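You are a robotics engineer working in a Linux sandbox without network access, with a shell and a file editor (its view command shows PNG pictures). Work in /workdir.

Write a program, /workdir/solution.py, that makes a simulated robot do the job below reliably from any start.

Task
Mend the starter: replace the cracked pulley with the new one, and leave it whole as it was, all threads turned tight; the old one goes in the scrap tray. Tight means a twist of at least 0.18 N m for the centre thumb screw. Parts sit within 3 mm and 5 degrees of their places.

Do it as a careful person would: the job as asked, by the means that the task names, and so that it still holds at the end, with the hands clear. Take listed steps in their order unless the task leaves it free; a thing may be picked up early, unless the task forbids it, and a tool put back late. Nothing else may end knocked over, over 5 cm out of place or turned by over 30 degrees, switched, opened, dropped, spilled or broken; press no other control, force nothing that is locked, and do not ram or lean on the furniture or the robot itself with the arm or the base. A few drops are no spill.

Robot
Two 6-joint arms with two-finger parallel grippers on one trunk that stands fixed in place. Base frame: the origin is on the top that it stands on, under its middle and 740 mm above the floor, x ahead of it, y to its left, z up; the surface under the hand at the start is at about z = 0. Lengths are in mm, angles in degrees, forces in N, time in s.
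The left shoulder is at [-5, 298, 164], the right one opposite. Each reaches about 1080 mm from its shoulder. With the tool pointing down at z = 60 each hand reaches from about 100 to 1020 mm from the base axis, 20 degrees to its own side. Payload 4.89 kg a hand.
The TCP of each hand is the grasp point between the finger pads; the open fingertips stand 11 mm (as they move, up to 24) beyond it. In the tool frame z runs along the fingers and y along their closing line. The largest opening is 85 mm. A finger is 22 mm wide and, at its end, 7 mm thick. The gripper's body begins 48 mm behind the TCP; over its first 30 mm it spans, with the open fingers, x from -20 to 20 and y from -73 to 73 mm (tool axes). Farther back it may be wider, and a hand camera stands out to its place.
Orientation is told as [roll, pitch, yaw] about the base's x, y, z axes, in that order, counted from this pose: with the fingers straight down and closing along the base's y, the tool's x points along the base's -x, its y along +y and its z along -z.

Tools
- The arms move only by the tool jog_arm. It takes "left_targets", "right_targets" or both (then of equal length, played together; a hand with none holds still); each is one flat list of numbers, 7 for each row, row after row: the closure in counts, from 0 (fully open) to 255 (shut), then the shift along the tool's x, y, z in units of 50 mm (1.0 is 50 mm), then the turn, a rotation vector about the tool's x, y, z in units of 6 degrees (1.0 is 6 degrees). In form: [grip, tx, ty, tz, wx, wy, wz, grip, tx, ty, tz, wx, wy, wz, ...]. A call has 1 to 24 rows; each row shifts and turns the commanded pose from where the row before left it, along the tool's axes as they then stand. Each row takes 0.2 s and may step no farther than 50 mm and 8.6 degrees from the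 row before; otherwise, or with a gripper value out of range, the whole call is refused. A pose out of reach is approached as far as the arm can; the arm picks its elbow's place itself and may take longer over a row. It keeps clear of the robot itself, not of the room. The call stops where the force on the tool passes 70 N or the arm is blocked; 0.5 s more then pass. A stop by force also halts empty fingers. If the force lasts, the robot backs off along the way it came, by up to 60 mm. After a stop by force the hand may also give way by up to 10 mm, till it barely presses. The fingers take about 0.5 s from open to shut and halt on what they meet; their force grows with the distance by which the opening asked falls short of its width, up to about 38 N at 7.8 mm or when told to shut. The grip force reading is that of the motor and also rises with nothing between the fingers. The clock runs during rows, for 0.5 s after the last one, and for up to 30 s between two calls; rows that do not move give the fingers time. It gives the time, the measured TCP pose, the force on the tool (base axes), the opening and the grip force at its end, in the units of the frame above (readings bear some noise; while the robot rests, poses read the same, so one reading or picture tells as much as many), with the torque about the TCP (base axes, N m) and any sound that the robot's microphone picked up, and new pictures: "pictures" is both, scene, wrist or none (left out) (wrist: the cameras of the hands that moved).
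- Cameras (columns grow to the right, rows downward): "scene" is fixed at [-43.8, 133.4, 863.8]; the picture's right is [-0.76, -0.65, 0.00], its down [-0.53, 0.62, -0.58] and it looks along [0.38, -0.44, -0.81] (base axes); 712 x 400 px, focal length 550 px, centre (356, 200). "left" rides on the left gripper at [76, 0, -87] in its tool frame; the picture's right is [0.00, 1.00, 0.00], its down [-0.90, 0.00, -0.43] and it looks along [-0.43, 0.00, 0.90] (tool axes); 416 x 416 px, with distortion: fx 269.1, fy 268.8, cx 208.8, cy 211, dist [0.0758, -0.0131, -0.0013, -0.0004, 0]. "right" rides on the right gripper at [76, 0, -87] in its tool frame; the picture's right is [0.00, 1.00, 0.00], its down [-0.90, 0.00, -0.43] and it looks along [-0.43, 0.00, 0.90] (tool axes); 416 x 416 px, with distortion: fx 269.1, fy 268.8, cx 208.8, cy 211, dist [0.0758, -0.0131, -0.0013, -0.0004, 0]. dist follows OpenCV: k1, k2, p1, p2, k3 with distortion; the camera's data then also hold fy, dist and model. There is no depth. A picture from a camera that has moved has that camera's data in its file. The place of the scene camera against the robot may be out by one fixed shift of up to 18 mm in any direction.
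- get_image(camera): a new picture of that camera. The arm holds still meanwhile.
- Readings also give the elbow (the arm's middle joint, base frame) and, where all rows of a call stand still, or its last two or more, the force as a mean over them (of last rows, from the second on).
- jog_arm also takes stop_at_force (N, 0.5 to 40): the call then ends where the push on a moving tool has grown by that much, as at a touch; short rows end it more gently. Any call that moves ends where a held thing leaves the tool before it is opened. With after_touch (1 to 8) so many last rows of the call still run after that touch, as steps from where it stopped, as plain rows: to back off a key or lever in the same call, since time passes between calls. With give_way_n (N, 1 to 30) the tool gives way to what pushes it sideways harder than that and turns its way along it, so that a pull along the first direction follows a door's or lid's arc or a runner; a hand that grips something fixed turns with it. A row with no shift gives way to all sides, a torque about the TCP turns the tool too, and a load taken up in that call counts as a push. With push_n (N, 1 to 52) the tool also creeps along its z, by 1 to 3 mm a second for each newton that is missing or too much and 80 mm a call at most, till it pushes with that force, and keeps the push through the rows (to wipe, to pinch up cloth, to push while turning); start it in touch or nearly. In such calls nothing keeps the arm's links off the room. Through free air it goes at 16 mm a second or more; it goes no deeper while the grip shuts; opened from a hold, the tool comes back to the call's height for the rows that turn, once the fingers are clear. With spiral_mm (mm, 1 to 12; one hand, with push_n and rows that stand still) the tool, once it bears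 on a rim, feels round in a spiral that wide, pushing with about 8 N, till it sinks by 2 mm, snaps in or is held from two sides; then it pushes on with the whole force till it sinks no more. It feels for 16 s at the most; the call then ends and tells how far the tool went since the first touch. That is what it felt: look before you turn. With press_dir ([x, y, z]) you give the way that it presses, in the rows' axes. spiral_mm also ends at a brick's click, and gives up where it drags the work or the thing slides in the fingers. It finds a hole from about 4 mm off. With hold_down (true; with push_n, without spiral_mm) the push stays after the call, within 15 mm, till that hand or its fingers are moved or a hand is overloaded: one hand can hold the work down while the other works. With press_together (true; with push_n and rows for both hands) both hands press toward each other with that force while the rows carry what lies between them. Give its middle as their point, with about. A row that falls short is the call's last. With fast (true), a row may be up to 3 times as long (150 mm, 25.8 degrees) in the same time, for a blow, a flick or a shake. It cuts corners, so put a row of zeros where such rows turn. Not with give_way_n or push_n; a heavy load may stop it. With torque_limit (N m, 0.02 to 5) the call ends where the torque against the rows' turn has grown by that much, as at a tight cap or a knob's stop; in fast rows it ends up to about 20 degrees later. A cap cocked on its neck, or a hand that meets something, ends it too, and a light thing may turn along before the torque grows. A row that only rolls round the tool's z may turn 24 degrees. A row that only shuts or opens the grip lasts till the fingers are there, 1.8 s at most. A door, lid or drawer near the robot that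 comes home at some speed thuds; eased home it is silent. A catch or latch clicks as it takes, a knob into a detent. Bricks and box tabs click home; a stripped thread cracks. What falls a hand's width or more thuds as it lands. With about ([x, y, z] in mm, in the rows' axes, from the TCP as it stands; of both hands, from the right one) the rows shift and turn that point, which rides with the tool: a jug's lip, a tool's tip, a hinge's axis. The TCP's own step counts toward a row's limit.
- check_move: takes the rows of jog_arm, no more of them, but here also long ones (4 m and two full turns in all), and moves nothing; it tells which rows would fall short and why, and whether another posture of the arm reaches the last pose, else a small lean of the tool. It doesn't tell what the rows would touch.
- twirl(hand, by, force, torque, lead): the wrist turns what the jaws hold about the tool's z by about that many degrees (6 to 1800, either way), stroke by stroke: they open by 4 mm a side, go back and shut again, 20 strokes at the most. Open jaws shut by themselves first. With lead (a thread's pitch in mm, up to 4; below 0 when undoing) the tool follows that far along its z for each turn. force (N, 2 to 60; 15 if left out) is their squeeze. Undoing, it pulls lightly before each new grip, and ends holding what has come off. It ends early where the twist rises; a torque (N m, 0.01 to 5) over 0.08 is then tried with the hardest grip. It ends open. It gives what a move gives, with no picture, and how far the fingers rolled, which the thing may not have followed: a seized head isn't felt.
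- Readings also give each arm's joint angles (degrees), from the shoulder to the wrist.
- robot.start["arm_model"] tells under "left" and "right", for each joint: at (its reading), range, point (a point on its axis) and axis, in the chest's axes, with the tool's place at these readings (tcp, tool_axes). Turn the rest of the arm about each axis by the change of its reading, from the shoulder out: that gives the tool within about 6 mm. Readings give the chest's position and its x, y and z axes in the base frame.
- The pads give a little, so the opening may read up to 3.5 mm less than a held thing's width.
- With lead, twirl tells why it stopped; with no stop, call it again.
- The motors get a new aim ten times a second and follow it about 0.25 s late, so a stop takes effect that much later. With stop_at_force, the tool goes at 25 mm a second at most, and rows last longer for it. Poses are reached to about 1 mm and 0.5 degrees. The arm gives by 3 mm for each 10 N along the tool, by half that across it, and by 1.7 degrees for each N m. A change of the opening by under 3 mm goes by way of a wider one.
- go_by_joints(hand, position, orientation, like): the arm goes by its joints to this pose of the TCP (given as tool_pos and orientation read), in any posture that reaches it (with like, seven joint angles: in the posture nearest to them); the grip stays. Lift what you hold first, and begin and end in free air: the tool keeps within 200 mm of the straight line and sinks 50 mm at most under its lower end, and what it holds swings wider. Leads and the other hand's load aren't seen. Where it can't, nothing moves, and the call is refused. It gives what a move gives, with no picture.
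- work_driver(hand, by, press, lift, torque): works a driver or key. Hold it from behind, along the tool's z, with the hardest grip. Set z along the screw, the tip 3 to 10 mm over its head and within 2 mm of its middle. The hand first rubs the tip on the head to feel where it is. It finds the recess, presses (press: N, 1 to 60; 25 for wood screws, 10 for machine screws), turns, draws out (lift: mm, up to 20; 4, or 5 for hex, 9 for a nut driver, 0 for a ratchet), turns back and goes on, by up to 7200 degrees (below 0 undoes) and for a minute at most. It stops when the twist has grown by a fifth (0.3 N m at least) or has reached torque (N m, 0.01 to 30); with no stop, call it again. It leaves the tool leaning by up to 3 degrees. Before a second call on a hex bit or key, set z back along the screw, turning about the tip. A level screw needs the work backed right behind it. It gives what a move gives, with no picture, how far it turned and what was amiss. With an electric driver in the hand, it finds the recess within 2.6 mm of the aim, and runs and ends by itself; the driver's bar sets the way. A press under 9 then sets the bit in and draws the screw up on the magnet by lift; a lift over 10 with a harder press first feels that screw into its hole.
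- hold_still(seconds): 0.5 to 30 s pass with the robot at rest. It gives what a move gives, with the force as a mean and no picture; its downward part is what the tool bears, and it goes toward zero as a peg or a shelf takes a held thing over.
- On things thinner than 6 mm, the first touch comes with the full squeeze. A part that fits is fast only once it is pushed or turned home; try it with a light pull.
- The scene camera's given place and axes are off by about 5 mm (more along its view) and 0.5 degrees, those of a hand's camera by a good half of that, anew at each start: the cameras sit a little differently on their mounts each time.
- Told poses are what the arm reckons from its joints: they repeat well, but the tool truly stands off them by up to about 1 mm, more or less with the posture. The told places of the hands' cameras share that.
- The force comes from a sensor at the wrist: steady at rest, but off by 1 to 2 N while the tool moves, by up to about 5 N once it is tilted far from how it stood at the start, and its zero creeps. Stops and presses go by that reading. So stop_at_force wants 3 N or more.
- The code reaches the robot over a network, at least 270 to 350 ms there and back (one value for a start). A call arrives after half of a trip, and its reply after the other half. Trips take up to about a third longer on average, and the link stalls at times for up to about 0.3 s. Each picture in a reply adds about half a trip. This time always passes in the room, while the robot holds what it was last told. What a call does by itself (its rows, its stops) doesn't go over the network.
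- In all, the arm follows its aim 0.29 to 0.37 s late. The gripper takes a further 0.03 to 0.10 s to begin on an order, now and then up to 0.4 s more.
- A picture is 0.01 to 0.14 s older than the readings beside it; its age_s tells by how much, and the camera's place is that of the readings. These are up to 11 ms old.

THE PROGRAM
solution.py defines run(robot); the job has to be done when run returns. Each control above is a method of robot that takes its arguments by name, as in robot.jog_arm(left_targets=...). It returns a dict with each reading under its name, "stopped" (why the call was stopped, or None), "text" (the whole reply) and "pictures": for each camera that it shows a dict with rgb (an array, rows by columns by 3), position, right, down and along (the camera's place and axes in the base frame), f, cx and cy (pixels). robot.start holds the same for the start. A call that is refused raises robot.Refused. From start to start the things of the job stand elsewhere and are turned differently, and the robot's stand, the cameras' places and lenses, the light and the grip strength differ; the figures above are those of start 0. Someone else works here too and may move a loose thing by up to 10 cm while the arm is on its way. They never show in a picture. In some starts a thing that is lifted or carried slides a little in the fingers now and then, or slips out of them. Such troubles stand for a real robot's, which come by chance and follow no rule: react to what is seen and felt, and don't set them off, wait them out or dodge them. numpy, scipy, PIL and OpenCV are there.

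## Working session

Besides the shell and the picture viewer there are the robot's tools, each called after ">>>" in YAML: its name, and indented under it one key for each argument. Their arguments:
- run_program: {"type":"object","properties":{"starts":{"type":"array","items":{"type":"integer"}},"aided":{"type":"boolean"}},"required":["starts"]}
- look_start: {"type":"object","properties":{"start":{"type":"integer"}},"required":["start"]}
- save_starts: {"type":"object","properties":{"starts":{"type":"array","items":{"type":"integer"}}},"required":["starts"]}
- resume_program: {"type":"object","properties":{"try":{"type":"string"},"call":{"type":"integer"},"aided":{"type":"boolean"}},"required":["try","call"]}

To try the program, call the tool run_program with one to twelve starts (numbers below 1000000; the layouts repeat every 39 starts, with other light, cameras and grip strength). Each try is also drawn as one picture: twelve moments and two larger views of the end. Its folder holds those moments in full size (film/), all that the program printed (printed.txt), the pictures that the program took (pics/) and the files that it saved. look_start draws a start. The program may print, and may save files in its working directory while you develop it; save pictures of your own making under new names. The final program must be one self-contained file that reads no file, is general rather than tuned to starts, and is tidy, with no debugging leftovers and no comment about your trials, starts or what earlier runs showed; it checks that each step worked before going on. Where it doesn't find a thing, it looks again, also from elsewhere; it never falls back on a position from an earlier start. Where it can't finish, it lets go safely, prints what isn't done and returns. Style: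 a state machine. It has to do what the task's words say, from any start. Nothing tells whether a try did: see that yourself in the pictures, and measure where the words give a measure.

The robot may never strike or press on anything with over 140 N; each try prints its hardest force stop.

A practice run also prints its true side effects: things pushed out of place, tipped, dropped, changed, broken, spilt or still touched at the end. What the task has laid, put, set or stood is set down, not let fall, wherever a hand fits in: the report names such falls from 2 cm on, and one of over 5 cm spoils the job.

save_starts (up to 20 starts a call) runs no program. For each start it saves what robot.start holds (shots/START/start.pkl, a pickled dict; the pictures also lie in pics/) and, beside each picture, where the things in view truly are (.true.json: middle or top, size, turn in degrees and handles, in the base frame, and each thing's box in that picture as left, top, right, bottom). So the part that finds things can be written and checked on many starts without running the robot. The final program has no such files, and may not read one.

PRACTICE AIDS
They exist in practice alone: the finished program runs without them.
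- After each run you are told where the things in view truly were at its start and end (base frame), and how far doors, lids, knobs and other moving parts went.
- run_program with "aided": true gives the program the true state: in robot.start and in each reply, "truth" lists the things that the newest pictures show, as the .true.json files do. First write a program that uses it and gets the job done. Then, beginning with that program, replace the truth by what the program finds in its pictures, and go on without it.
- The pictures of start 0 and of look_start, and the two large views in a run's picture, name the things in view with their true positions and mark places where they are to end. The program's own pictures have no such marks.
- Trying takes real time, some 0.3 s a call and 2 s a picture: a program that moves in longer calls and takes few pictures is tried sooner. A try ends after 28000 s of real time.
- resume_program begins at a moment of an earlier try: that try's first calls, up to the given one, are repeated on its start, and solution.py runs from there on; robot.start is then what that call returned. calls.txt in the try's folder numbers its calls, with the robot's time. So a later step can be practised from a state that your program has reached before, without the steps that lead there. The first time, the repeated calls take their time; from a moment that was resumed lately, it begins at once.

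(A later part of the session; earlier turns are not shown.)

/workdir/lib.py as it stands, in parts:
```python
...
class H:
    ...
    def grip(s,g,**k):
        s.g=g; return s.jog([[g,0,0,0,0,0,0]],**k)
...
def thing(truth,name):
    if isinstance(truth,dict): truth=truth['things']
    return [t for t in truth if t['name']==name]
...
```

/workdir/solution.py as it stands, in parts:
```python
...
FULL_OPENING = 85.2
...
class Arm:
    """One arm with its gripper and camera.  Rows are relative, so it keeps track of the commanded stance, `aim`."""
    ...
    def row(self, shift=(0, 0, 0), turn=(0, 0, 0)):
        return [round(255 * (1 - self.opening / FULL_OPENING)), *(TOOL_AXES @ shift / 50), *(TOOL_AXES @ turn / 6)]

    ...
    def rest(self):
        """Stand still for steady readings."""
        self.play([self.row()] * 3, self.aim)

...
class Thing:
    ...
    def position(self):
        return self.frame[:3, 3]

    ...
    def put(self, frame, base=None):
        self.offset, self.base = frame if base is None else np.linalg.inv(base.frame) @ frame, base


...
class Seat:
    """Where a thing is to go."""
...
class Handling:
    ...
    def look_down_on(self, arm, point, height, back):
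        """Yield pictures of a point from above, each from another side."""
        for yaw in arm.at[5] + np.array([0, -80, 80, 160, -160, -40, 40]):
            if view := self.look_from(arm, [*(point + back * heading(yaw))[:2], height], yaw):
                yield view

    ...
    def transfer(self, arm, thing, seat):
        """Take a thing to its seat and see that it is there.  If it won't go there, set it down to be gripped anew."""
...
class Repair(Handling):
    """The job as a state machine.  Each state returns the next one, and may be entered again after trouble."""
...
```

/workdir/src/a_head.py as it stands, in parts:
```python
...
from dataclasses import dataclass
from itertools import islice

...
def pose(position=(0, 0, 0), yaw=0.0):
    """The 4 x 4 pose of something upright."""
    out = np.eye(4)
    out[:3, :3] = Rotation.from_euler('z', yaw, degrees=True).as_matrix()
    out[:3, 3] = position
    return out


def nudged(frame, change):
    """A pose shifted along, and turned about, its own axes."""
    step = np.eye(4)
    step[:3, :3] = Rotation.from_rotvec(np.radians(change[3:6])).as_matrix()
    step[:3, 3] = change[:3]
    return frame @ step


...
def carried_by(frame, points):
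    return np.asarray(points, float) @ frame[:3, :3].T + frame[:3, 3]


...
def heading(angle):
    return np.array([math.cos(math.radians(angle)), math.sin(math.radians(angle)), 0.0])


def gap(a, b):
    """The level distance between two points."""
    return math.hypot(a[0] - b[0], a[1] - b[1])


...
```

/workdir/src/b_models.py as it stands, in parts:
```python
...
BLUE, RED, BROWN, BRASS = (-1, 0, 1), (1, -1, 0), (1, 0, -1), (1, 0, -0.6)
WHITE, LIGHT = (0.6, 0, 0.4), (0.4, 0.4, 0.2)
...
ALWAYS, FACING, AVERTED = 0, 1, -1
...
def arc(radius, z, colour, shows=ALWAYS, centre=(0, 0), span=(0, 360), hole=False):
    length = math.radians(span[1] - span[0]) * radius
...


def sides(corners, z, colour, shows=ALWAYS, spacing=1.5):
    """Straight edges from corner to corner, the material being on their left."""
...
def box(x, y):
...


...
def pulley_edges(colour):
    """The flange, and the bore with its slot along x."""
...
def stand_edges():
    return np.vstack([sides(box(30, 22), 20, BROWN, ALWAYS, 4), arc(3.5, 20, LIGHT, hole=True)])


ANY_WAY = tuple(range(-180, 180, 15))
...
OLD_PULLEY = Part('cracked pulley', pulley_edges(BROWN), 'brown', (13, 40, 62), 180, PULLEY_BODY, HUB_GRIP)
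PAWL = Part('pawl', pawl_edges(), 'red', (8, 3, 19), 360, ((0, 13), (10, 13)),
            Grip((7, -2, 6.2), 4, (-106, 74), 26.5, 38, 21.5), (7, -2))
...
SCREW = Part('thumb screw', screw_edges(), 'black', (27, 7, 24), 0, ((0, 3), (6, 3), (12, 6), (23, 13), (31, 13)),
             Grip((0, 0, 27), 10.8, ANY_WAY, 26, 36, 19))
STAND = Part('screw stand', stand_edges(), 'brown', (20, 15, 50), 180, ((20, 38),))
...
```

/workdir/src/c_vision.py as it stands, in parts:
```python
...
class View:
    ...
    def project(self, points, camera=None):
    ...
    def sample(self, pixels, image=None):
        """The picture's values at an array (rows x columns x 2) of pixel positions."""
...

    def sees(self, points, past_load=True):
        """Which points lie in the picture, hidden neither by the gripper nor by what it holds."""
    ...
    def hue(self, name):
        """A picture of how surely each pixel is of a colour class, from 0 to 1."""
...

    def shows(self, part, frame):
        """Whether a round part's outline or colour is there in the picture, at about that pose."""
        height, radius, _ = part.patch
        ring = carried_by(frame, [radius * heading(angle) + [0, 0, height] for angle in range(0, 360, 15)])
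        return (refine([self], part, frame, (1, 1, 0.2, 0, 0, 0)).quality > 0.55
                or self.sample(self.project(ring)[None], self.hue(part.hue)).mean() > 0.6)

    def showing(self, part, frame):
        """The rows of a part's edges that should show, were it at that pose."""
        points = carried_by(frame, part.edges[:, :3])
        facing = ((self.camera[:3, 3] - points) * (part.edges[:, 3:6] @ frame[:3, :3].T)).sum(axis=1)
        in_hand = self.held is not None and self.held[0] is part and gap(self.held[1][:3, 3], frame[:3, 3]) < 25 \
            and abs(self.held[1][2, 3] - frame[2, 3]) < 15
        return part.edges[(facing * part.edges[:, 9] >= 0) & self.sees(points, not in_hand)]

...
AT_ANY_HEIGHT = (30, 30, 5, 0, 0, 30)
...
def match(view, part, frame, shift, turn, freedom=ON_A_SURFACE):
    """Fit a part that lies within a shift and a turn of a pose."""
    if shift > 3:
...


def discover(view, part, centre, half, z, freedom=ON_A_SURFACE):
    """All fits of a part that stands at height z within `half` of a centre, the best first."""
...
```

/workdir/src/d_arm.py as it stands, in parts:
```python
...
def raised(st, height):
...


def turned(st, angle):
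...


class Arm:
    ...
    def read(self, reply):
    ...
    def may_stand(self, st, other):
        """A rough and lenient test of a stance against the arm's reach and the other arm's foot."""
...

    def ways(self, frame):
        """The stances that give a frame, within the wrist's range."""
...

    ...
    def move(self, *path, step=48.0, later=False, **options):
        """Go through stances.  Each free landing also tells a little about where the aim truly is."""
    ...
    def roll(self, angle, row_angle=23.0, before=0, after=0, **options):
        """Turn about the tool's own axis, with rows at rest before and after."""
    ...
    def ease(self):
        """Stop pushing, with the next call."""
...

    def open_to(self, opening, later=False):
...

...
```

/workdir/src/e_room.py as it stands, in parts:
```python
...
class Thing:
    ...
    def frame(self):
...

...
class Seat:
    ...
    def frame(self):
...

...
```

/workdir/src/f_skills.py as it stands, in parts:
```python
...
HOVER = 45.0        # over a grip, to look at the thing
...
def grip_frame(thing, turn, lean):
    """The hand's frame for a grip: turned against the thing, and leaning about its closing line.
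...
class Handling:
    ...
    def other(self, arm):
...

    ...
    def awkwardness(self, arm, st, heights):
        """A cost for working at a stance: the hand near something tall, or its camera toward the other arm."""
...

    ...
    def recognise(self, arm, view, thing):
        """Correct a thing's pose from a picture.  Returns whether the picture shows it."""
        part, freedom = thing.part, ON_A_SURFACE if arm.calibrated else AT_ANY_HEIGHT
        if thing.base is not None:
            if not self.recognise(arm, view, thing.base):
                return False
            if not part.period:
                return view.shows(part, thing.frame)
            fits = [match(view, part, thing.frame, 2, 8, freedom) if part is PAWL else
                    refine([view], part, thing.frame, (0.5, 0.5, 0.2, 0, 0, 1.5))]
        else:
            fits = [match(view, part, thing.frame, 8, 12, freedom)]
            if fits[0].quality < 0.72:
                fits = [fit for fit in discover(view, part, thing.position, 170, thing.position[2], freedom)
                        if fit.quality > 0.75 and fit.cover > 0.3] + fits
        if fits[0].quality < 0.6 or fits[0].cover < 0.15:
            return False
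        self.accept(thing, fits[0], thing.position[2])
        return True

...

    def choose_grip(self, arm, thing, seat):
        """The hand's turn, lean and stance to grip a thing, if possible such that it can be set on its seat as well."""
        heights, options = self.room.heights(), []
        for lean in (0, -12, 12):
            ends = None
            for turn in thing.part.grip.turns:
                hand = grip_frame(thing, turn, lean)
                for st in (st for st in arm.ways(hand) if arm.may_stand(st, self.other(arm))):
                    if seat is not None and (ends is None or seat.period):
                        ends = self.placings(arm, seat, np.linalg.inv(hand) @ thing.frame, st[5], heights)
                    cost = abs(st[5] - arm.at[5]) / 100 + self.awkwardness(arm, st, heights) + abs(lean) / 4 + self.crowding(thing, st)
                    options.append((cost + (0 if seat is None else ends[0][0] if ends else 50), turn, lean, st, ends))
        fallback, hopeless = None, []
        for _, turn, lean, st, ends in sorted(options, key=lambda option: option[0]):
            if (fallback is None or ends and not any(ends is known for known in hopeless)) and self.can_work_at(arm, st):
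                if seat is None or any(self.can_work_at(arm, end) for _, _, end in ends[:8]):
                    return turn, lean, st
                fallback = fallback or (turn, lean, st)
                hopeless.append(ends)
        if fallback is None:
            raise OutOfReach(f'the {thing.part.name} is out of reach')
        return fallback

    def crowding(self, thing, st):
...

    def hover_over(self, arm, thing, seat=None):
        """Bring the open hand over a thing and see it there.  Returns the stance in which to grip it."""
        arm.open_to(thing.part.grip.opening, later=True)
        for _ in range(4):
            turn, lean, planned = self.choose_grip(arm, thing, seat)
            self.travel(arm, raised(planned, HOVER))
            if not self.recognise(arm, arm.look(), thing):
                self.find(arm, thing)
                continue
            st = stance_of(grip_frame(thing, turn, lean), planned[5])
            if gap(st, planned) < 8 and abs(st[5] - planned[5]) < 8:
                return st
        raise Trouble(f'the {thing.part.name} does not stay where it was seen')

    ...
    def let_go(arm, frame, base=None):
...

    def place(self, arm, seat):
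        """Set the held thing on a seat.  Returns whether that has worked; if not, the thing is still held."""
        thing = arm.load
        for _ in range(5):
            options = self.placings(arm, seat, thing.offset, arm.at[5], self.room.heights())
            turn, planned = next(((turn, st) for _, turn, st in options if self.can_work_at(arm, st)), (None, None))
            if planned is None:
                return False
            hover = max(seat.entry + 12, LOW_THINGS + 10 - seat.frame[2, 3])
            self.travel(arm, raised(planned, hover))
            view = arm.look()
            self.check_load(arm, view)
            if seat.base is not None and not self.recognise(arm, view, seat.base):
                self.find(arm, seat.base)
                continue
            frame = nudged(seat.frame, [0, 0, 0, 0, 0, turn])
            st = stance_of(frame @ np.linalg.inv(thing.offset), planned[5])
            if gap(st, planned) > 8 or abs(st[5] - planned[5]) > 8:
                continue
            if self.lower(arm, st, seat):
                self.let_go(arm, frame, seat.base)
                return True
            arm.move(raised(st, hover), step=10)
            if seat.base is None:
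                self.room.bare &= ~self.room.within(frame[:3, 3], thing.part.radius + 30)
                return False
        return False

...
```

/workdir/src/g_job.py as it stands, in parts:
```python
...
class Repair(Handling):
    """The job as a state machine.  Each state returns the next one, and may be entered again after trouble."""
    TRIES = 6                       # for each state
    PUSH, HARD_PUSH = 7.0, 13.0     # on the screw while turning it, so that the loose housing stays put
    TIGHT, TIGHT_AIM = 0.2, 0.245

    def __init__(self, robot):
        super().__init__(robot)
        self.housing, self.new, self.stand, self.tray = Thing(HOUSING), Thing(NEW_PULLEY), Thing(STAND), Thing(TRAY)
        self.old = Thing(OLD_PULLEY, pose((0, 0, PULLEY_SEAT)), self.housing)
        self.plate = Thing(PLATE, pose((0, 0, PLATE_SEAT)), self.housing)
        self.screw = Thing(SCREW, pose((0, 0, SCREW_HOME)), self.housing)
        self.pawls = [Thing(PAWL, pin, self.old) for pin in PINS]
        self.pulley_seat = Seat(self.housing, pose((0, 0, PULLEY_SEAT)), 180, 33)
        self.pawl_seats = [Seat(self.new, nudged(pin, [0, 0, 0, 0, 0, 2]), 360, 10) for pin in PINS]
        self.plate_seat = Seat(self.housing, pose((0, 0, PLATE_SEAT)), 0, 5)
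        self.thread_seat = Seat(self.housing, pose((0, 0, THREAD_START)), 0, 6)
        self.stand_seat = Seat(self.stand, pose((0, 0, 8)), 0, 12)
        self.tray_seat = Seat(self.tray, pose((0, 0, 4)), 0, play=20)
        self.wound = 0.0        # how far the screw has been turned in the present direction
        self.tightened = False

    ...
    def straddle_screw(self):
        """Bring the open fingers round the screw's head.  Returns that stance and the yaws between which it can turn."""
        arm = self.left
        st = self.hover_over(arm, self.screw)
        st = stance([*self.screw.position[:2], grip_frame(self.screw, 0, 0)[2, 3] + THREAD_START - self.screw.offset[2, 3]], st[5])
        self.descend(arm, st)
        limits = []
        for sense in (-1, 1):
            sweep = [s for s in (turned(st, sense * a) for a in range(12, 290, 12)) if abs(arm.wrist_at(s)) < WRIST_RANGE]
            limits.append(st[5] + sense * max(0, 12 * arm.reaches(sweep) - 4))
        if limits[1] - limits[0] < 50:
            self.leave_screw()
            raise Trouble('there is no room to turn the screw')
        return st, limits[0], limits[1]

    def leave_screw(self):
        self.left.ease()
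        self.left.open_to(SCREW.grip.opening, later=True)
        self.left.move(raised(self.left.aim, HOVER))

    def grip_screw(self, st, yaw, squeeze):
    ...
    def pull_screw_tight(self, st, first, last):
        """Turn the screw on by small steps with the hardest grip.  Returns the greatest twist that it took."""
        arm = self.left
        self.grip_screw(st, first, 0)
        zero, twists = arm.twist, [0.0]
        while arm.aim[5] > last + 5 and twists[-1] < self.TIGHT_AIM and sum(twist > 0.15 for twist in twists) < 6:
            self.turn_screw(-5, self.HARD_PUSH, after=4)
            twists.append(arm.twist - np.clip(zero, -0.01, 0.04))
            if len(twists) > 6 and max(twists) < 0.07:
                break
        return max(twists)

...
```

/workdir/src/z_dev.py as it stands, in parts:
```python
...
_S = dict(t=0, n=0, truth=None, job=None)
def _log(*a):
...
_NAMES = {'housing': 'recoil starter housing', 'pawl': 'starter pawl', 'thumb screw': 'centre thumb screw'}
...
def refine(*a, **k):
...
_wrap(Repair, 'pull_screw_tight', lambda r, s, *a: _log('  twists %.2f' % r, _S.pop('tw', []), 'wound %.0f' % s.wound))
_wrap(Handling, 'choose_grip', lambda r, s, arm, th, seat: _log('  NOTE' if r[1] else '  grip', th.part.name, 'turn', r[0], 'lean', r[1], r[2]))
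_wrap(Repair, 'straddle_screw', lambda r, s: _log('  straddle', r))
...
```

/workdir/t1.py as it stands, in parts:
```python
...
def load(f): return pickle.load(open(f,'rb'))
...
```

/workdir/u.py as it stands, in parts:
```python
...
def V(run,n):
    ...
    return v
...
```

```bash
cd /workdir && python s.py 021 | grep -v "scrap_pulley norec\|T:scrap\|norec thumb" | cut -c1-150 | head -70; awk '/STATE start_screw/,/TROUBLE/' runs/021_start16/log.txt | grep "rec screw stand\|look" | head -8 | cut -c1-150;  awk '/STATE scrap/,/TROUBLE/' runs/021_start0/log.txt | grep "rec \|look\|lower" | head -12 | cut -c1-150
```

```text
== start0 t=691 chk 0 last give_up
    161 stow_screw norec screw stand
    184 slide friction q0.63 [0.4 0.1 0. ] tilt 0.3 ERR [-0.1  1. ] z-0.1 yaw 0.0 tilt 0
    325 start_screw norec screw stand
    351 start_screw err housing ERR [0.4 1.6] z0.0 yaw 0.1 tilt 0
    354 tighten_screw err housing ERR [0.4 1.6] z0.0 yaw 0.1 tilt 0
    470 0.27 [0.05, 0.04, 0.1, 0.12, 0.1, 0.12, 0.17, 0.17, 0.19, 0.26] wound 2225
    530 slide cracked q0.64 [ 0.8 -0.1  0.9] tilt 0.0 ERR [-0.9  1.4] z0.8 yaw 0.2 tilt 0
== start1 t=762 chk 0 last give_up
    179 slide friction q0.68 [ 0.7 -0.1 -0.6] tilt 0.1 ERR [1.3 0.6] z-0.6 yaw 0.0 tilt 1
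    336 start_screw norec screw stand
    347 start_screw norec screw stand
    358 start_screw norec screw stand
    368 start_screw norec screw stand
    373 T:start_screw the thumb screw does not stay where it was seen
    520 0.30 [0.06, 0.08, 0.09, 0.11, 0.14, 0.18, 0.21, 0.23, 0.29] wound 2207
    584 slide cracked q0.69 [0.  0.1 1.2] tilt 0.2 ERR [0.1 1.2] z1.5 yaw 0.0 tilt 0
    584 scrap_pulley err scrap tray ERR [ 0.3 -1.6] z0.0 yaw 0.2 tilt 0
== start2 t=841 chk 7 last give_up
    196 stow_screw norec screw stand
    267 fit_pulley norec new pulley
    300 pawl turn 74 lean -12 [ 273.7 -121.8 50.2 -0. -12. -15.9]
    423 start_screw wiggle
    566 0.31 [0.06, 0.08, 0.1, 0.15, 0.14, 0.17, 0.27, 0.2, 0.28, 0.35] wound 2211
    568 tighten_screw ached as far as the arm can: row 3 (row 3: the arm would meet the other arm; short by 25.0 mm and 0.0 degrees)
    616 scrap_pulley err cracked pulley ERR [-1.2 -1.8] z0.0 yaw 0.3 tilt 0
    631 slide cracked q0.75 [-1.4  0.   0.2] tilt 0.3 ERR [-0.4 -1. ] z0.6 yaw 0.4 tilt 0
== start5 t=688 chk 0 last give_up
    159 stow_screw norec screw stand
    311 start_screw norec screw stand
    455 0.23 [0.06, 0.07, 0.1, 0.11, 0.16, 0.19, 0.24, 0.21, 0.18, 0.23, 0.25] wound 2219
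    514 slide cracked q0.62 [0.6 0.2 0.9] tilt 0.7 ERR [0.4 1.2] z1.4 yaw -0.2 tilt 0
    518 slide cracked q0.60 [ 0.4  0.  -0.5] tilt 0.9 ERR [ 0.  -0.1] z0.2 yaw -0.3 tilt 0
== start9 t=848 chk 7 last give_up
    207 slide friction q0.69 [ 0.4 -0.2 -0.1] tilt 0.1 ERR [-1.4 -0.5] z-0.4 yaw 0.0 tilt 0
    278 pawl turn 74 lean -12 [ 269.1 -116.5 50.2 0. -12. -16. ]
    287 fit_pawls err pawl ERR [-1.6 -0.3] z0.0 yaw -1.2 tilt 0
    373 start_screw norec screw stand
    376 start_screw err thumb screw ERR [-1.6 -0.2] z0.0 yaw 0.0 tilt 0
    380 start_screw norec screw stand
    383 start_screw err thumb screw ERR [-1.7  0. ] z-0.0 yaw 0.0 tilt 0
    386 start_screw norec screw stand
    390 start_screw err thumb screw ERR [-1.8 -0.2] z0.0 yaw 0.0 tilt 0
    393 start_screw norec screw stand
    396 start_screw err thumb screw ERR [-1.6 -0.1] z0.0 yaw 0.0 tilt 0
    396 T:start_screw the thumb screw does not stay where it was seen
    401 start_screw norec screw stand
    404 start_screw err thumb screw ERR [-1.8  0.1] z-0.0 yaw 0.0 tilt 0
    408 start_screw norec screw stand
    411 start_screw err thumb screw ERR [-1.6 -0.3] z0.0 yaw 0.0 tilt 0
    415 start_screw norec screw stand
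    418 start_screw err thumb screw ERR [-1.8 -0. ] z0.0 yaw 0.0 tilt 0
    422 start_screw norec screw stand
    425 start_screw err thumb screw ERR [-1.8 -0.2] z0.0 yaw 0.0 tilt 0
    425 T:start_screw the thumb screw does not stay where it was seen
    429 start_screw norec screw stand
== start10 t=787 chk 9 last give_up
    45 thumb screw turn 45 lean 12 [ 214. -416.4 77.3 -0. 12. 74.9]
    50 undo_screw err housing ERR [-1.9  0.3] z0.0 yaw -0.2 tilt 0
    50 undo_screw err thumb screw ERR [-1.9  0.3] z0.0 yaw 0.0 tilt 0
    57 T:undo_screw there is no room to turn the screw
    68 undo_screw err housing ERR [-1.8  0.3] z0.0 yaw -0.1 tilt 0
    68 undo_screw err thumb screw ERR [-1.8  0.3] z0.0 yaw 0.0 tilt 0
    202 stow_screw err screw stand ERR [-1.6  0.3] z0.0 yaw -0.2 tilt 0
    202 stow_screw err thumb screw ERR [-1.6  0.3] z0.0 yaw 0.0 tilt 0
    208 remove_plate err housing ERR [-1.6  1. ] z0.0 yaw 0.3 tilt 0
    208 remove_plate err friction plate ERR [-1.6  1. ] z0.0 yaw 0.0 tilt 0
    234 read_pulley err housing ERR [-1.6  0.3] z0.0 yaw 0.3 tilt 0
    242 remove_pulley err housing ERR [-1.6  0.4] z0.0 yaw 0.3 tilt 0
    242 remove_pulley err cracked pulley ERR [-1.7  0.4] z0.0 yaw 0.1 tilt 0
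 315.6   look 33 left [345.1 -79.5  93.    0.2   0.  -29.8]
 315.6   rec screw stand False 0.47/0.99 0.11/0.77 0.47/0.99 [345.2 -79.8   0. ] -90.0 ERR [0.2 0.2] z0.0 yaw -0.0 tilt 0
 318.6   look 34 left [ 397.1 -109.1  149.7    0.2    0.   -29.8]
 318.6   rec screw stand True 0.71/1.00 0.71/1.00 [345.2 -79.7   0. ] -90.0 ERR [0.2 0.3] z0.0 yaw -0.0 tilt 0
 322.4   look 35 left [344.7 -79.6  93.4   0.1   0.  -29.8]
 322.4   rec screw stand False 0.49/0.99 0.16/0.77 0.49/0.99 [345.2 -79.7   0. ] -90.0 ERR [0.2 0.3] z0.0 yaw -0.0 tilt 0
 325.4   look 36 left [ 397.4 -109.1  149.6    0.2    0.   -29.8]
 325.4   rec screw stand True 0.71/1.00 0.71/1.00 [345.3 -79.7   0. ] -90.1 ERR [0.3 0.3] z0.0 yaw -0.1 tilt 0
 516.5   look 49 right [249.1 -93.9  79.7   0.1  -0.1 -90.9]
 516.5   rec cracked pulley True 1.00/0.83 [249.7 -94.6   0. ] -75.7 ERR [-0.3  0.4] z0.0 yaw 0.3 tilt 0
 530.3   look 50 right [ 256.2 -585.    83.2    0.    -0.   -90.4]
 530.3   rec scrap tray True 0.95/0.28 [ 259.  -589.3    0. ] -0.1 ERR [-1.   0.7] z0.0 yaw -0.1 tilt 0
 536.0   lower True over 0.9 miss [-0.3  0.1  0.9  0.  -0.   0.1]
 537.8   look 51 right [ 258.2 -587.2   84.5    0.1   -0.1  -89.6]
 537.8   rec scrap tray True 0.97/0.38 [ 259.1 -589.     0. ] -0.1 ERR [-0.9  1. ] z0.0 yaw -0.1 tilt 0
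 537.8   rec cracked pulley False 0.53/0.83 [ 259.1 -589.     4. ] -75.1 ERR [0.1 1. ] z0.0 yaw -0.1 tilt 0
 540.5   look 52 right [ 258.9 -648.5  149.8    0.    -0.   -89.6]
 540.5   rec scrap tray True 0.92/0.34 [ 259.1 -588.7    0. ] -0.2 ERR [-0.9  1.3] z0.0 yaw -0.2 tilt 0
 540.5   rec cracked pulley False 0.42/1.00 [ 259.1 -588.7    4. ] -75.2 ERR [0.1 1.3] z0.0 yaw -0.2 tilt 0
 545.0   look 53 right [ 317.8 -598.   149.6   -0.1    0.1   -9.5]
```

```bash
cd /workdir && python s.py 021 16 20 | grep -v "scrap_pulley norec\|T:scrap\|norec thumb" | cut -c1-150 | head -20; grep "twists" runs/021_start{9,10,20}/log.txt | cut -c1-150; awk '/STATE calibrate_left/,/straddle/' runs/021_start10/log.txt | grep -v "jog\|rec " | cut -c1-150 | head -30;  grep -B1 "rec screw stand\|rec new pulley" runs/021_start10/log.txt | grep -v "^--" | cut -c1-140 | head -12; grep "NOTE" runs/021_start10/log.txt | cut -c1-120
```

```text
== start16 t=482 chk 0 last give_up
    152 stow_screw norec screw stand
    173 slide friction q0.51 [ 0.8  0.2 -0.9] tilt 0.8 ERR [1.4 0.5] z-0.0 yaw 0.0 tilt 1
    316 start_screw norec screw stand
    322 start_screw norec screw stand
    329 start_screw norec screw stand
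    336 start_screw norec screw stand
    339 T:start_screw the thumb screw does not stay where it was seen
    343 start_screw norec screw stand
    350 start_screw norec screw stand
    357 start_screw norec screw stand
    364 start_screw norec screw stand
    367 T:start_screw the thumb screw does not stay where it was seen
    371 start_screw norec screw stand
    378 start_screw norec screw stand
    384 start_screw norec screw stand
    391 start_screw norec screw stand
    394 T:start_screw the thumb screw does not stay where it was seen
== start20 t=719 chk 0 last give_up
    188 slide friction q0.60 [ 1.   0.3 -0.5] tilt 0.4 ERR [-0.2 -0.9] z-0.5 yaw 0.0 tilt 1
runs/021_start9/log.txt: 605.3   twists 0.25 [0.03, 0.06, 0.08, 0.08, 0.15, 0.16, 0.15, 0.16, 0.18, 0.2, 0.26] wound 2215
runs/021_start10/log.txt: 532.5   twists 0.25 [0.06, 0.06, 0.07, 0.13, 0.14, 0.2, 0.25] wound 2197
runs/021_start20/log.txt: 475.7   twists 0.28 [0.06, 0.06, 0.08, 0.11, 0.15, 0.17, 0.23, 0.28] wound 2202
  18.9 STATE calibrate_left
  28.5   look 5 left [ 210.5 -421.3  105.5   -0.1   -0.3 -200.8]
  32.6   look 6 left [ 193.4 -433.1  200.3   -0.1   -0.3 -135.6]
  36.9   look 7 left [ 217.3 -443.4  200.7    0.2   -0.1  -71. ]
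  41.1   look 8 left [ 266.3 -428.6  134.8    0.1    0.    -5.7]
  45.2   look 9 left [ 216.4 -422.2  106.4    0.2   -0.1   58.1]
  45.2   cal [1.86, -0.82, -4.9, 0.09, 0.19, 0.19] 1.00/0.79 1.00/0.95 ERR [-1.8  0.4] z0.0 yaw -0.1 tilt 0
  45.2   end calibrate_left cpu 0.4
  45.2 STATE undo_screw
  45.2       chk left hand would fall short: row 5 (row 5: the arm would meet the other arm; short by 0.0 mm and 6.0 degrees; no clear posture reac
  45.2       chk left hand would fall short: row 4, 5, 6 (row 4: the arm would meet the other arm; short by 14.0 mm and 0.0 degrees; no clear postu
  45.2   NOTE thumb screw turn 45 lean 12 [ 214.  -416.4   77.3   -0.    12.    74.9]
  50.3   look 10 left [ 214.4 -415.8  123.3   -0.1   11.8   73.7]
  55.1       chk left hand would fall short: row 2, 3, 4, 5, 6, 7, 8, 9, 10, 11, 12, 13, 14, 15, 16, 17, 18, 19, 20, 21, 22, 23, 24 (row 2: the arm
  57.4 TROUBLE undo_screw there is no room to turn the screw
  57.4   end undo_screw cpu 0.4
  57.4 STATE undo_screw
  57.4   grip thumb screw turn -165 lean 0 [ 213.1 -419.7   75.5    0.     0.  -135.2]
  67.5   look 11 left [ 213.2 -420.   121.3   -0.3   -0.1 -135.2]
  72.0       chk left hand would fall short: row 9, 10, 11, 12, 13, 14, 15, 16, 17, 18, 19 (row 9: the arm would meet the other arm; short by 0.0 m
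  72.0   straddle (array([ 213.2, -419.7,   81.5,    0. ,    0. , -135.1]), np.float64(-227.09960724764352), np.float64(-43.09960724764352))
 194.0   load thumb screw 1.00 [ -0.7  -0.4 -38.2] yaw 177.6 tilt 0.4 ERR [-0.9  0.1] z0.3 yaw 0.0 tilt 0
 194.0   rec screw stand True 0.96/0.78 [ 293.6 -229.9    0. ] -90.2 ERR [-1.4  0.1] z0.0 yaw -0.2 tilt 0
 202.3   look 13 left [ 293.4 -230.7   90.9    0.1    0.3 -132.9]
 202.3   rec screw stand True 0.68/0.97 0.68/0.97 0.34/0.81 [ 293.4 -229.7    0. ] -90.2 ERR [-1.6  0.3] z0.0 yaw -0.2 tilt 0
 269.4   look 21 left [  25.  -269.6   80.6    0.2   -0.   -60.4]
 269.4   rec new pulley True 1.00/0.82 [  27.7 -267.3    0. ] 73.8 ERR [-1.3  0.7] z0.0 yaw -0.2 tilt 0
 299.3   rec housing True 0.94/0.70 [ 213.2 -418.3    3. ] -89.6 ERR [-1.8  0.7] z0.0 yaw 0.4 tilt 0
 299.3   rec new pulley True 0.80/0.82 [ 212.8 -418.3   12. ] -89.8 ERR [-2.2  0.7] z0.0 yaw 0.2 tilt 0
 316.9   rec housing True 1.00/0.44 [ 213.3 -418.3    3. ] -89.6 ERR [-1.7  0.7] z0.0 yaw 0.4 tilt 0
 316.9   rec new pulley True 1.00/0.18 [ 212.6 -418.1   12. ] -89.8 ERR [-2.4  0.9] z0.0 yaw 0.2 tilt 0
 325.1   rec housing True 1.00/0.67 [ 213.4 -418.3    3. ] -89.7 ERR [-1.6  0.7] z0.0 yaw 0.3 tilt 0
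 325.1   rec new pulley True 0.79/0.63 [ 212.8 -417.9   12. ] -89.6 ERR [-1.2  0.1] z0.0 yaw -0.6 tilt 0
  45.2   NOTE thumb screw turn 45 lean 12 [ 214.  -416.4   77.3   -0.    12.    74.9]
 325.1   NOTE pawl turn 74 lean -12 [ 205.3 -108.7   50.2    0.   -12.  -196.1]
```

```bash
cd /workdir && cat > t6.py <<'E'
from u import *
def pe(colour,either):
    e=pulley_edges(colour); 
    if either: e[np.all(e[:,6:9]==colour,axis=1),10]=1
    return e
tests={OLD_PULLEY:('cracked pulley',{'brown':pe(BROWN,0),'G':pe((0,1,0),1),'RG':pe((1,-1,0),1),'brownE':pe(BROWN,1),'GB':pe((0,.5,.5),1)}),
 STAND:('screw stand',{'now':stand_edges(),'new':np.vstack([sides(box(30,22),20,BROWN,AVERTED,4),sides(box(30,22),0,BROWN,FACING,4),arc(3.5,20,LIGHT,hole=True)]),
   'av':np.vstack([sides(box(30,22),20,BROWN,AVERTED,3),arc(3.5,20,LIGHT,hole=True)])})}
for part,(tn,var) in tests.items():
  res={}
  for d in sorted(glob.glob('runs/021_start*')):
    run=d[5:]; st=''; cnt={}
    for l in open(d+'/log.txt'):
        w=l.split()
        if w[1]=='STATE': st=w[2]
        if w[1]!='look' or st in('survey','calibrate_left'): continue
        v=V(run,int(w[2])); fr=[f for p,f in v.things if p is part][0]
        if gap(fr[:3,3],v.hand[:3,3])>70: continue
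        key=st+('/held' if v.held else '/tray' if part is OLD_PULLEY and abs(fr[2,3]-4)<.1 else '')
        cnt[key]=cnt.get(key,0)+1
        if cnt[key]>2: continue
        t=[t for t in v.truth if t['name']==tn]
        if not t: continue
        for name,e in var.items():
            part.edges=e
            f=refine([v],part,fr) if v.held and v.held[0] is part else match(v,part,fr,8,12)
            res.setdefault(key,{}).setdefault(name,[]).append((f.quality,gap(f.frame[:3,3],t[0]['centre'])))
  for key,r in res.items():
    print(part.name[:7],key,len(r[name]),' | '.join('%s q%.2f/%.2f e%.1f/%.1f'%(n,np.min(a,0)[0],np.mean(a,0)[0],np.mean(a,0)[1],np.max(a,0)[1]) for n,a in r.items()))
E
python t6.py
```

```text
cracked undo_screw 9 brown q0.39/0.53 e1.0/1.9 | G q0.49/0.55 e0.9/2.0 | RG q0.32/0.52 e1.0/2.0 | brownE q0.39/0.53 e1.0/1.9 | GB q0.34/0.52 e1.6/7.7
cracked remove_plate 8 brown q0.54/0.57 e0.9/1.6 | G q0.53/0.58 e0.9/1.7 | RG q0.56/0.58 e0.9/1.7 | brownE q0.54/0.57 e0.9/1.6 | GB q0.56/0.58 e0.9/1.7
cracked read_pulley 8 brown q0.64/0.68 e0.9/1.5 | G q0.59/0.65 e1.0/1.5 | RG q0.64/0.67 e0.9/1.5 | brownE q0.64/0.68 e0.9/1.5 | GB q0.30/0.59 e1.7/6.6
cracked remove_pulley 16 brown q0.79/0.91 e0.8/1.7 | G q0.71/0.80 e0.9/1.8 | RG q0.79/0.92 e0.8/1.7 | brownE q0.79/0.91 e0.8/1.7 | GB q0.74/0.83 e0.9/1.8
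cracked remove_pulley/held 8 brown q0.82/0.92 e0.8/1.2 | G q0.86/0.92 e0.8/1.2 | RG q0.79/0.91 e0.8/1.3 | brownE q0.82/0.92 e0.8/1.2 | GB q0.83/0.92 e0.8/1.2
cracked fit_pawls 16 brown q0.98/1.00 e0.7/1.3 | G q0.65/0.80 e0.7/1.3 | RG q0.98/1.00 e0.7/1.3 | brownE q0.98/1.00 e0.7/1.3 | GB q0.70/0.84 e0.7/1.2
cracked calibrate_right 14 brown q0.77/0.97 e3.7/6.7 | G q0.44/0.63 e3.6/7.3 | RG q0.74/0.96 e3.7/6.7 | brownE q0.77/0.97 e3.7/6.7 | GB q0.48/0.71 e3.6/6.4
cracked scrap_pulley 7 brown q1.00/1.00 e1.2/2.2 | G q0.57/0.64 e1.2/2.3 | RG q1.00/1.00 e1.2/2.2 | brownE q1.00/1.00 e1.2/2.2 | GB q0.71/0.78 e1.2/2.2
cracked scrap_pulley/held 11 brown q0.60/0.68 e1.4/3.3 | G q0.82/0.92 e1.3/3.1 | RG q0.75/0.85 e1.4/3.2 | brownE q0.68/0.78 e1.4/3.3 | GB q0.82/0.92 e1.3/3.1
cracked scrap_pulley/tray 14 brown q0.38/0.48 e1.1/1.8 | G q0.96/1.00 e1.1/1.8 | RG q0.57/0.73 e1.1/1.8 | brownE q0.39/0.50 e1.1/1.8 | GB q0.81/0.98 e1.1/1.8
screw s stow_screw/held 8 now q0.73/0.89 e0.6/1.4 | new q0.76/0.87 e1.3/1.9 | av q1.00/1.00 e0.7/1.5
screw s stow_screw 12 now q0.51/0.64 e1.3/5.2 | new q0.49/0.63 e1.3/2.3 | av q0.55/0.65 e0.7/1.7
screw s start_screw 13 now q0.47/0.63 e1.4/5.3 | new q0.49/0.61 e1.2/2.2 | av q0.52/0.66 e0.7/1.6
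screw s find_tray 4 now q0.99/1.00 e4.0/6.9 | new q1.00/1.00 e3.9/7.2 | av q1.00/1.00 e4.0/7.0
```

```bash
cd /workdir && sed -i "s/'G':pe((0,1,0),1),'RG':pe((1,-1,0),1),'brownE':pe(BROWN,1),'GB':pe((0,.5,.5),1)/'.5':pe((.5,-1,0),1),'.7':pe((.7,-1,0),1),'.6b':pe((.6,-.7,-.3),1)/" t6.py && python t6.py | grep "^cracked"; cat > t7.py <<'E'
from u import *
var={'now':stand_edges(),'av':np.vstack([sides(box(30,22),20,BROWN,AVERTED,3),arc(3.5,20,LIGHT,hole=True)])}
for d in sorted(glob.glob('runs/0[12][19]_start*')):
    run=d[5:]
    if not glob.glob(d+'/v004.pkl'): continue
    vs=[V(run,n) for n in range(1,5)]; t=[t for v in vs for t in v.truth if t['name']=='screw stand'][0]; out=[]
    for name,e in var.items():
        STAND.edges=e
        fs=[f for v in vs for f in discover(v,STAND,(250,-250),520,0,AT_ANY_HEIGHT) if f.quality>.6]
        good=[f for f in fs if gap(f.frame[:3,3],t['centre'])<15]; bad=[f for f in fs if gap(f.frame[:3,3],t['centre'])>=15]
        out.append('%s %s bad %s'%(name,' '.join('%.2f/%.1f'%(f.quality,f.cover) for f in good),' '.join('%.2f/%.1f'%(f.quality,f.cover) for f in bad)))
    print(run[:3],run[9:],' | '.join(out))
E
python t7.py
```

```text
cracked undo_screw 9 brown q0.39/0.53 e1.0/1.9 | .5 q0.20/0.26 e8.0/12.4 | .7 q0.14/0.21 e6.6/7.8 | .6b q0.17/0.25 e7.1/9.8
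cracked remove_plate 8 brown q0.54/0.57 e0.9/1.6 | .5 q0.21/0.35 e4.7/7.7 | .7 q0.10/0.21 e5.1/7.6 | .6b q0.22/0.25 e7.1/7.8
cracked read_pulley 8 brown q0.64/0.68 e0.9/1.5 | .5 q0.19/0.25 e8.9/11.3 | .7 q0.15/0.25 e10.7/12.1 | .6b q0.16/0.25 e10.7/11.9
cracked remove_pulley 16 brown q0.79/0.91 e0.8/1.7 | .5 q0.63/0.85 e0.8/1.8 | .7 q0.28/0.66 e0.8/1.5 | .6b q0.28/0.69 e1.2/6.8
cracked remove_pulley/held 8 brown q0.82/0.92 e0.8/1.2 | .5 q0.83/0.91 e0.8/1.2 | .7 q0.83/0.91 e0.8/1.2 | .6b q0.83/0.92 e0.8/1.2
cracked fit_pawls 16 brown q0.98/1.00 e0.7/1.3 | .5 q0.82/0.92 e0.7/1.3 | .7 q0.93/0.98 e0.7/1.3 | .6b q0.90/0.97 e0.7/1.3
cracked calibrate_right 14 brown q0.77/0.97 e3.7/6.7 | .5 q0.65/0.83 e3.6/6.4 | .7 q0.87/0.96 e3.6/6.6 | .6b q0.81/0.93 e3.6/6.6
cracked scrap_pulley 7 brown q1.00/1.00 e1.2/2.2 | .5 q0.81/0.93 e1.2/2.1 | .7 q0.99/1.00 e1.2/2.1 | .6b q0.96/0.99 e1.2/2.1
cracked scrap_pulley/held 11 brown q0.60/0.68 e1.4/3.3 | .5 q0.82/0.92 e1.3/3.1 | .7 q0.82/0.92 e1.3/3.1 | .6b q0.82/0.92 e1.3/3.1
cracked scrap_pulley/tray 14 brown q0.38/0.48 e1.1/1.8 | .5 q0.99/1.00 e1.1/1.8 | .7 q0.95/1.00 e1.1/1.8 | .6b q0.83/0.98 e1.1/1.8
019 0 now 0.97/1.0 0.89/1.0 1.00/1.0 0.78/1.0 bad  | av 1.00/0.6 1.00/0.6 1.00/0.6 1.00/0.8 bad 0.68/0.4
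019 10 now 1.00/1.0 1.00/1.0 1.00/1.0 1.00/1.0 bad 0.63/0.8 | av 1.00/0.8 1.00/0.8 1.00/1.0 1.00/0.6 bad 0.70/0.4 0.61/0.6
019 11 now 0.82/1.0 0.70/1.0 0.65/0.3 0.88/0.8 bad  | av 1.00/0.6 1.00/0.6 1.00/0.0 1.00/0.4 bad 0.62/0.4
019 2 now 1.00/1.0 0.93/1.0 1.00/1.0 0.92/1.0 bad 0.62/0.8 | av 1.00/0.8 1.00/0.8 1.00/1.0 1.00/0.6 bad 0.71/0.4
019 3 now 1.00/1.0 1.00/1.0 1.00/1.0 1.00/1.0 bad  | av 1.00/0.8 1.00/0.8 1.00/1.0 1.00/0.6 bad 0.74/0.4
019 4 now 0.86/1.0 0.86/1.0 0.77/0.8 0.95/1.0 bad 0.62/0.8 | av 1.00/0.6 1.00/0.6 1.00/0.5 1.00/0.8 bad 
019 5 now 0.84/1.0 0.81/1.0 bad 0.63/0.3 0.61/0.2 | av 1.00/0.6 1.00/0.6 bad 0.80/0.1
019 6 now 0.85/1.0 0.89/1.0 0.81/1.0 1.00/1.0 bad 0.62/0.2 | av 1.00/0.6 1.00/0.6 1.00/0.6 1.00/0.8 bad 0.76/0.5 0.70/0.6
019 7 now 0.97/1.0 0.82/1.0 0.61/0.3 0.87/0.8 bad 0.64/1.0 | av 1.00/0.6 1.00/0.6 1.00/0.0 1.00/0.4 bad 0.62/0.4 0.63/0.8
019 8 now 0.84/1.0 0.79/1.0 0.68/0.3 1.00/0.8 bad 0.66/0.8 | av 1.00/0.6 1.00/0.6 1.00/0.0 1.00/0.4 bad 
019 9 now 0.99/1.0 0.88/1.0 1.00/1.0 0.92/1.0 bad 0.63/0.8 | av 1.00/0.8 1.00/0.8 1.00/1.0 1.00/0.6 bad 0.74/0.4 0.63/0.5
021 0 now 0.96/1.0 0.85/1.0 0.99/1.0 0.74/1.0 bad  | av 1.00/0.6 1.00/0.6 1.00/0.6 1.00/0.8 bad 0.71/0.5
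021 1 now 0.86/1.0 0.85/1.0 0.77/0.8 0.93/1.0 bad 0.63/0.8 | av 1.00/0.6 1.00/0.6 1.00/0.5 1.00/0.8 bad 0.63/0.3
021 10 now 1.00/1.0 1.00/1.0 1.00/1.0 1.00/1.0 bad 0.63/0.8 | av 1.00/0.8 1.00/0.8 1.00/1.0 1.00/0.6 bad 0.78/0.4 0.62/0.6 0.62/0.8 0.67/0.1
021 16 now 1.00/1.0 1.00/1.0 bad 0.62/0.3 | av 1.00/0.6 1.00/0.6 0.67/0.0 bad 0.67/0.0
021 2 now 1.00/1.0 0.95/1.0 1.00/1.0 0.93/1.0 bad 0.64/0.8 0.62/0.7 | av 1.00/0.8 1.00/0.8 1.00/1.0 1.00/0.6 bad 0.66/0.4
021 20 now 0.95/1.0 0.81/1.0 bad  | av 1.00/0.6 1.00/0.8 bad 0.67/0.4
021 5 now 0.85/1.0 0.79/1.0 bad  | av 1.00/0.6 1.00/0.6 bad 
021 9 now 1.00/1.0 0.95/1.0 1.00/1.0 0.89/1.0 bad  | av 1.00/0.8 1.00/0.8 1.00/1.0 1.00/0.6 bad 0.88/0.3 0.65/0.5
```

```bash
cd /workdir && grep -B3 -A4 "rec new pulley False" runs/021_start2/log.txt | grep -v jog | cut -c1-150; python - <<'E'
p='/workdir/src/b_models.py'; s=open(p).read()
s=s.replace("sides(box(30, 22), 20, BROWN, ALWAYS, 4)","sides(box(30, 22), 20, BROWN, AVERTED, 3)")
open(p,'w').write(s)
p='/workdir/src/e_room.py'; s=open(p).read()
s=s.replace('''may end
''','''may end
    bears: bool = True  # whether the thing is known by the base's pose from then on
''')
open(p,'w').write(s)
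p='/workdir/src/f_skills.py'; s=open(p).read()
s=s.replace('''            if not part.period:
                return view.shows(part, thing.frame)
            fits = [match(view, part, thing.frame, 2, 8, freedom) if part is PAWL else
                    refine([view], part, thing.frame, (0.5, 0.5, 0.2, 0, 0, 1.5))]
''','''            if part is PAWL:
                fits = [match(view, part, thing.frame, 2, 8, freedom)]
            else:
                fits = [refine([view], part, thing.frame, (0.5, 0.5, 0.2, 0, 0, 1.5))]
                if not part.period or fits[0].quality < 0.6:
                    return fits[0].quality > 0.55 or view.shows_colour(part, thing.frame)
''')
s=s.replace("self.let_go(arm, frame, seat.base)","self.let_go(arm, frame, seat.base if seat.bears else None)")
s=s.replace('''    def choose_grip(self, arm, thing, seat):
        """The hand's turn, lean and stance to grip a thing, if possible such that it can be set on its seat as well."""
        heights, options = self.room.heights(), []
        for lean in (0, -12, 12):
            ends = None
            for turn in thing.part.grip.turns:
                hand = grip_frame(thing, turn, lean)
                for st in (st for st in arm.ways(hand) if arm.may_stand(st, self.other(arm))):
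                    if seat is not None and (ends is None or seat.period):
                        ends = self.placings(arm, seat, np.linalg.inv(hand) @ thing.frame, st[5], heights)
                    cost = abs(st[5] - arm.at[5]) / 100 + self.awkwardness(arm, st, heights) + abs(lean) / 4 + self.crowding(thing, st)
                    options.append((cost + (0 if seat is None else ends[0][0] if ends else 50), turn, lean, st, ends))
''','''    def choose_grip(self, arm, thing, seat, grips):
        """The best of some grips (turn, lean) and its stance, if possible such that the thing can be set on its seat too."""
        heights, options, placings = self.room.heights(), [], {}
        for turn, lean in grips:
            hand = grip_frame(thing, turn, lean)
            for st in (st for st in arm.ways(hand) if arm.may_stand(st, self.other(arm))):
                cost = abs(st[5] - arm.at[5]) / 100 + self.awkwardness(arm, st, heights) + abs(lean) / 4 + self.crowding(thing, st)
                ends = []
                if seat is not None:
                    kind = (lean, st[5]) if seat.period else lean
                    if kind not in placings:
                        placings[kind] = self.placings(arm, seat, np.linalg.inv(hand) @ thing.frame, st[5], heights)
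                    ends = placings[kind]
                    cost += ends[0][0] if ends else 50
                options.append((cost, turn, lean, st, ends))
''')
s=s.replace('''    def hover_over(self, arm, thing, seat=None):''','''    def hover_over(self, arm, thing, seat=None, grips=None):''')
s=s.replace("self.choose_grip(arm, thing, seat)","self.choose_grip(arm, thing, seat, grips or product(thing.part.grip.turns, (0, -12, 12)))")
open(p,'w').write(s)
p='/workdir/src/a_head.py'; s=open(p).read()
s=s.replace("import islice","import islice, product")
open(p,'w').write(s)
p='/workdir/src/c_vision.py'; s=open(p).read()
a=s.index("    def shows(self"); b=s.index("    def showing(self")
s=s[:a]+'''    def shows_colour(self, part, frame):
        """Whether a round part's colour is there in the picture, all round its axis."""
        height, radius, _ = part.patch
        ring = carried_by(frame, [radius * heading(angle) + [0, 0, height] for angle in range(0, 360, 15)])
        seen = self.sees(ring)
        return seen.sum() > 6 and self.sample(self.project(ring)[None], self.hue(part.hue))[0, seen].mean() > 0.6

'''+s[b:]
open(p,'w').write(s)
p='/workdir/src/g_job.py'; s=open(p).read()
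s=s.replace("nudged(pin, [0, 0, 0, 0, 0, 2])","pin").replace("pose((0, 0, 8)), 0, 12)","pose((0, 0, 8)), 0, 12, play=4, bears=False)")
s=s.replace("0.2, 0.245","0.2, 0.235")
s=s.replace('''        st = self.hover_over(arm, self.screw)
''','''        roomy = [(turn, 0) for turn in ANY_WAY for st in arm.ways(grip_frame(self.screw, turn, 0))
                 if all(arm.may_stand(turned(st, angle), self.right) for angle in (-50, -25, 0, 25, 50))]
        st = self.hover_over(arm, self.screw, grips=roomy or [(turn, 0) for turn in ANY_WAY])
''')
s=s.replace('''    def leave_screw(self):
        self.left.ease()
        self.left.open_to(SCREW.grip.opening, later=True)
        self.left.move(raised(self.left.aim, HOVER))
''','''    def leave_screw(self, st):
        arm = self.left
        arm.ease()
        arm.open_to(SCREW.grip.opening, later=True)
        arm.roll(st[5] - arm.aim[5], later=True)
        arm.move(raised(st, HOVER))
''').replace("self.leave_screw()","self.leave_screw(st)")
s=s.replace("twists[-1] < self.TIGHT_AIM","max(twists) < self.TIGHT_AIM")
open(p,'w').write(s)
p='/workdir/src/z_dev.py'; s=open(p).read()
s=s.replace("lambda r, s, arm, th, seat: _log('  NOTE'","lambda r, s, arm, th, seat, g: _log('  NOTE'")
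open(p,'w').write(s)
E
grep -n "slide\|slipped\|left the tool" runs/018_start3/log.txt runs/019_start6/log.txt | cut -c1-260 | head
```

```text
 262.3   grip new pulley turn 120 lean 0 [ 171.1 -212.4   34.9    0.     0.  -178.8]
 266.6   look 21 left [ 170.8 -212.4   80.3    0.2    0.2 -178.7]
 266.6   rec new pulley False 0.13/0.77 1.00/0.24 0.12/0.51 0.12/0.55 [ 171.1 -212.4    0. ] 61.2 ERR [ 37.1 -62.4] z0.0 yaw 0.2 tilt 0
 269.9   look 22 left [ 110.9 -213.9  150.2   -0.2    0.1 -178.7]
 269.9   rec new pulley True 0.05/1.00 1.00/0.82 [ 133.9 -150.2    0. ] 60.7 ERR [-0.1 -0.2] z0.0 yaw -0.3 tilt 0
 269.9   grip new pulley turn 105 lean 0 [ 133.9 -150.2   34.9    0.     0.  -194.3]
runs/018_start3/log.txt:347: 307.9     jog l 5  [245.1, -263.7, 150.4] [-0.1, 0.2, -146.1] F [-0.3, -1.1, 0.6] Mz -0.04 w 18.5 0.0 heard: thud | stopped in row 5 (left hand): the held thing left the tool; the commanded pose is now the measured one
runs/018_start3/log.txt:348: 307.9 TROUBLE stow_screw the thumb screw slipped out of the fingers
runs/019_start6/log.txt:94: 183.9     jog l 9  [330.3, -234.9, 75.6] [0.3, 0.0, 179.8] F [0.4, 0.1, 0.0] Mz 0.02 w 43.3 0.1 stopped in row 9 (left hand): the held thing left the tool; the commanded pose is now the measured one
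runs/019_start6/log.txt:95: 183.9 TROUBLE remove_plate the friction plate slipped out of the fingers
```

```bash
cd /workdir && cat build.sh; cat > src/y_drop.py <<'E'


# ---- dev: let go of the load somewhere along a route
import random
_rng = random.Random()
_follow = Arm.follow
def _follow2(arm, path):
    want = _S.get('drop')
    if arm.load is None or want is None or not want(arm): return _follow(arm, path)
    u = min(1, max(0, _rng.uniform(*_S.get('span', (-0.2, 1.2)))))
    way = np.array([arm.aim, *path]); run = np.cumsum([0, *np.linalg.norm(np.diff(way[:, :3], axis=0), axis=1) + 1e-3])
    at = lambda d: np.array([np.interp(d, run, c) for c in way.T])
    d = run[1] * 0.7 + u * (run[-1] - run[1] * 0.7)
    _log('  NOTE induced drop of', arm.load.part.name, 'u %.2f' % u, at(d))
    for st in [*way[1:][run[1:] < d], at(d)]: arm.move(st, later=True); arm.waiting.append(arm.row())
    squeeze = arm.opening; arm.opening = arm.load.part.grip.opening
    ahead = at(min(run[-1], d + _rng.uniform(0, 60)))
    arm.waiting += [arm.row()]; arm.move(ahead, step=30, later=True); arm.rest()
    arm.open_to(squeeze); arm.rest()
    return False
Arm.follow = _follow2
E
cat > src/x_exp.py <<'E'


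def _truth_of(thing):
    T = [t for t in _S['truth'] or [] if t['name'] == _NAMES.get(thing.part.name, thing.part.name)]
    if thing.part is PAWL:
        other = [p for p in _S['job'].pawls if p is not thing][0]
        T = [t for t in T if gap(t['centre'], carried_by(other.frame, (7, -1.5, 0))) > 4]
    return min(T, key=lambda t: gap(t['centre'], thing.position)) if T else None
def _photograph(job, thing):
    arm = job.left; arm.open_to(FULL_OPENING, later=True); arm.move(raised(arm.aim, 20))
    first = _S['n'] + 1; was = thing.position.copy(); t = None
    for view in islice(job.look_down_on(arm, was, 170, 50), 2): t = _truth_of(thing) or t
    if t is not None:
        thing.put(pose([*t['centre'][:2], t['foot_top_z'][0]]))
        for view in islice(job.look_down_on(arm, thing.position, 100, 25), 3): pass
    _log('CASE', thing.part.name.replace(' ', '_'), first, _S['n'], *np.round(was), t and {k: t[k] for k in ('centre', 'tilt', 'foot_top_z')})
def _experiment(job):
    for state in (job.park_right_arm, job.survey, job.calibrate_left, job.undo_screw): state()
    steps = [(job.stow_screw, job.screw, 1), (job.remove_plate, job.plate, 1), (job.read_pulley, None, 0), (job.remove_pulley, job.old, 0.35), (job.fit_pulley, job.new, 0.3)]
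    steps += [((lambda p=p, s=s: job.transfer(job.left, p, s if job.new.base is job.housing else Seat(job.housing, pose((0, 19, 31)), 360, 10))), p, 1) for p, s in zip(job.pawls, job.pawl_seats)]
    for step, thing, chance in steps:
        _S['drop'] = (lambda arm: True) if _rng.random() < chance else None
        try: step()
        except Dropped:
            _S['drop'] = None; _photograph(job, thing)
            if thing is job.old:
                for view in islice(job.look_down_on(job.left, thing.position, 120, 30), 1):
                    f = discover(view, OLD_PULLEY, thing.position, 60, 0)
                    if f: thing.put(f[0].frame)
        except Trouble as e:
            _log('TROUBLE', e)
            if job.left.load is not None: return
Repair.run = _experiment
E
cat > build.sh <<'E'
#!/bin/bash
cd /workdir
cat src/[a-h]_*.py > solution.py
if [ "$1" != final ]; then cat src/z_dev.py >> solution.py; for f in "$@"; do cat src/$f.py >> solution.py; done; fi
wc -l solution.py
E
./build.sh y_drop x_exp
```

```text
#!/bin/bash
cd /workdir; cat src/[a-g]_*.py > solution.py
[ "$1" = final ] || cat src/z_dev.py >> solution.py
python3 -c "import ast,sys; exec(compile(open('solution.py').read().replace(\"open('log.txt', 'w')\",'None'),'solution.py','exec'))" && wc -l solution.py
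1552 solution.py
```

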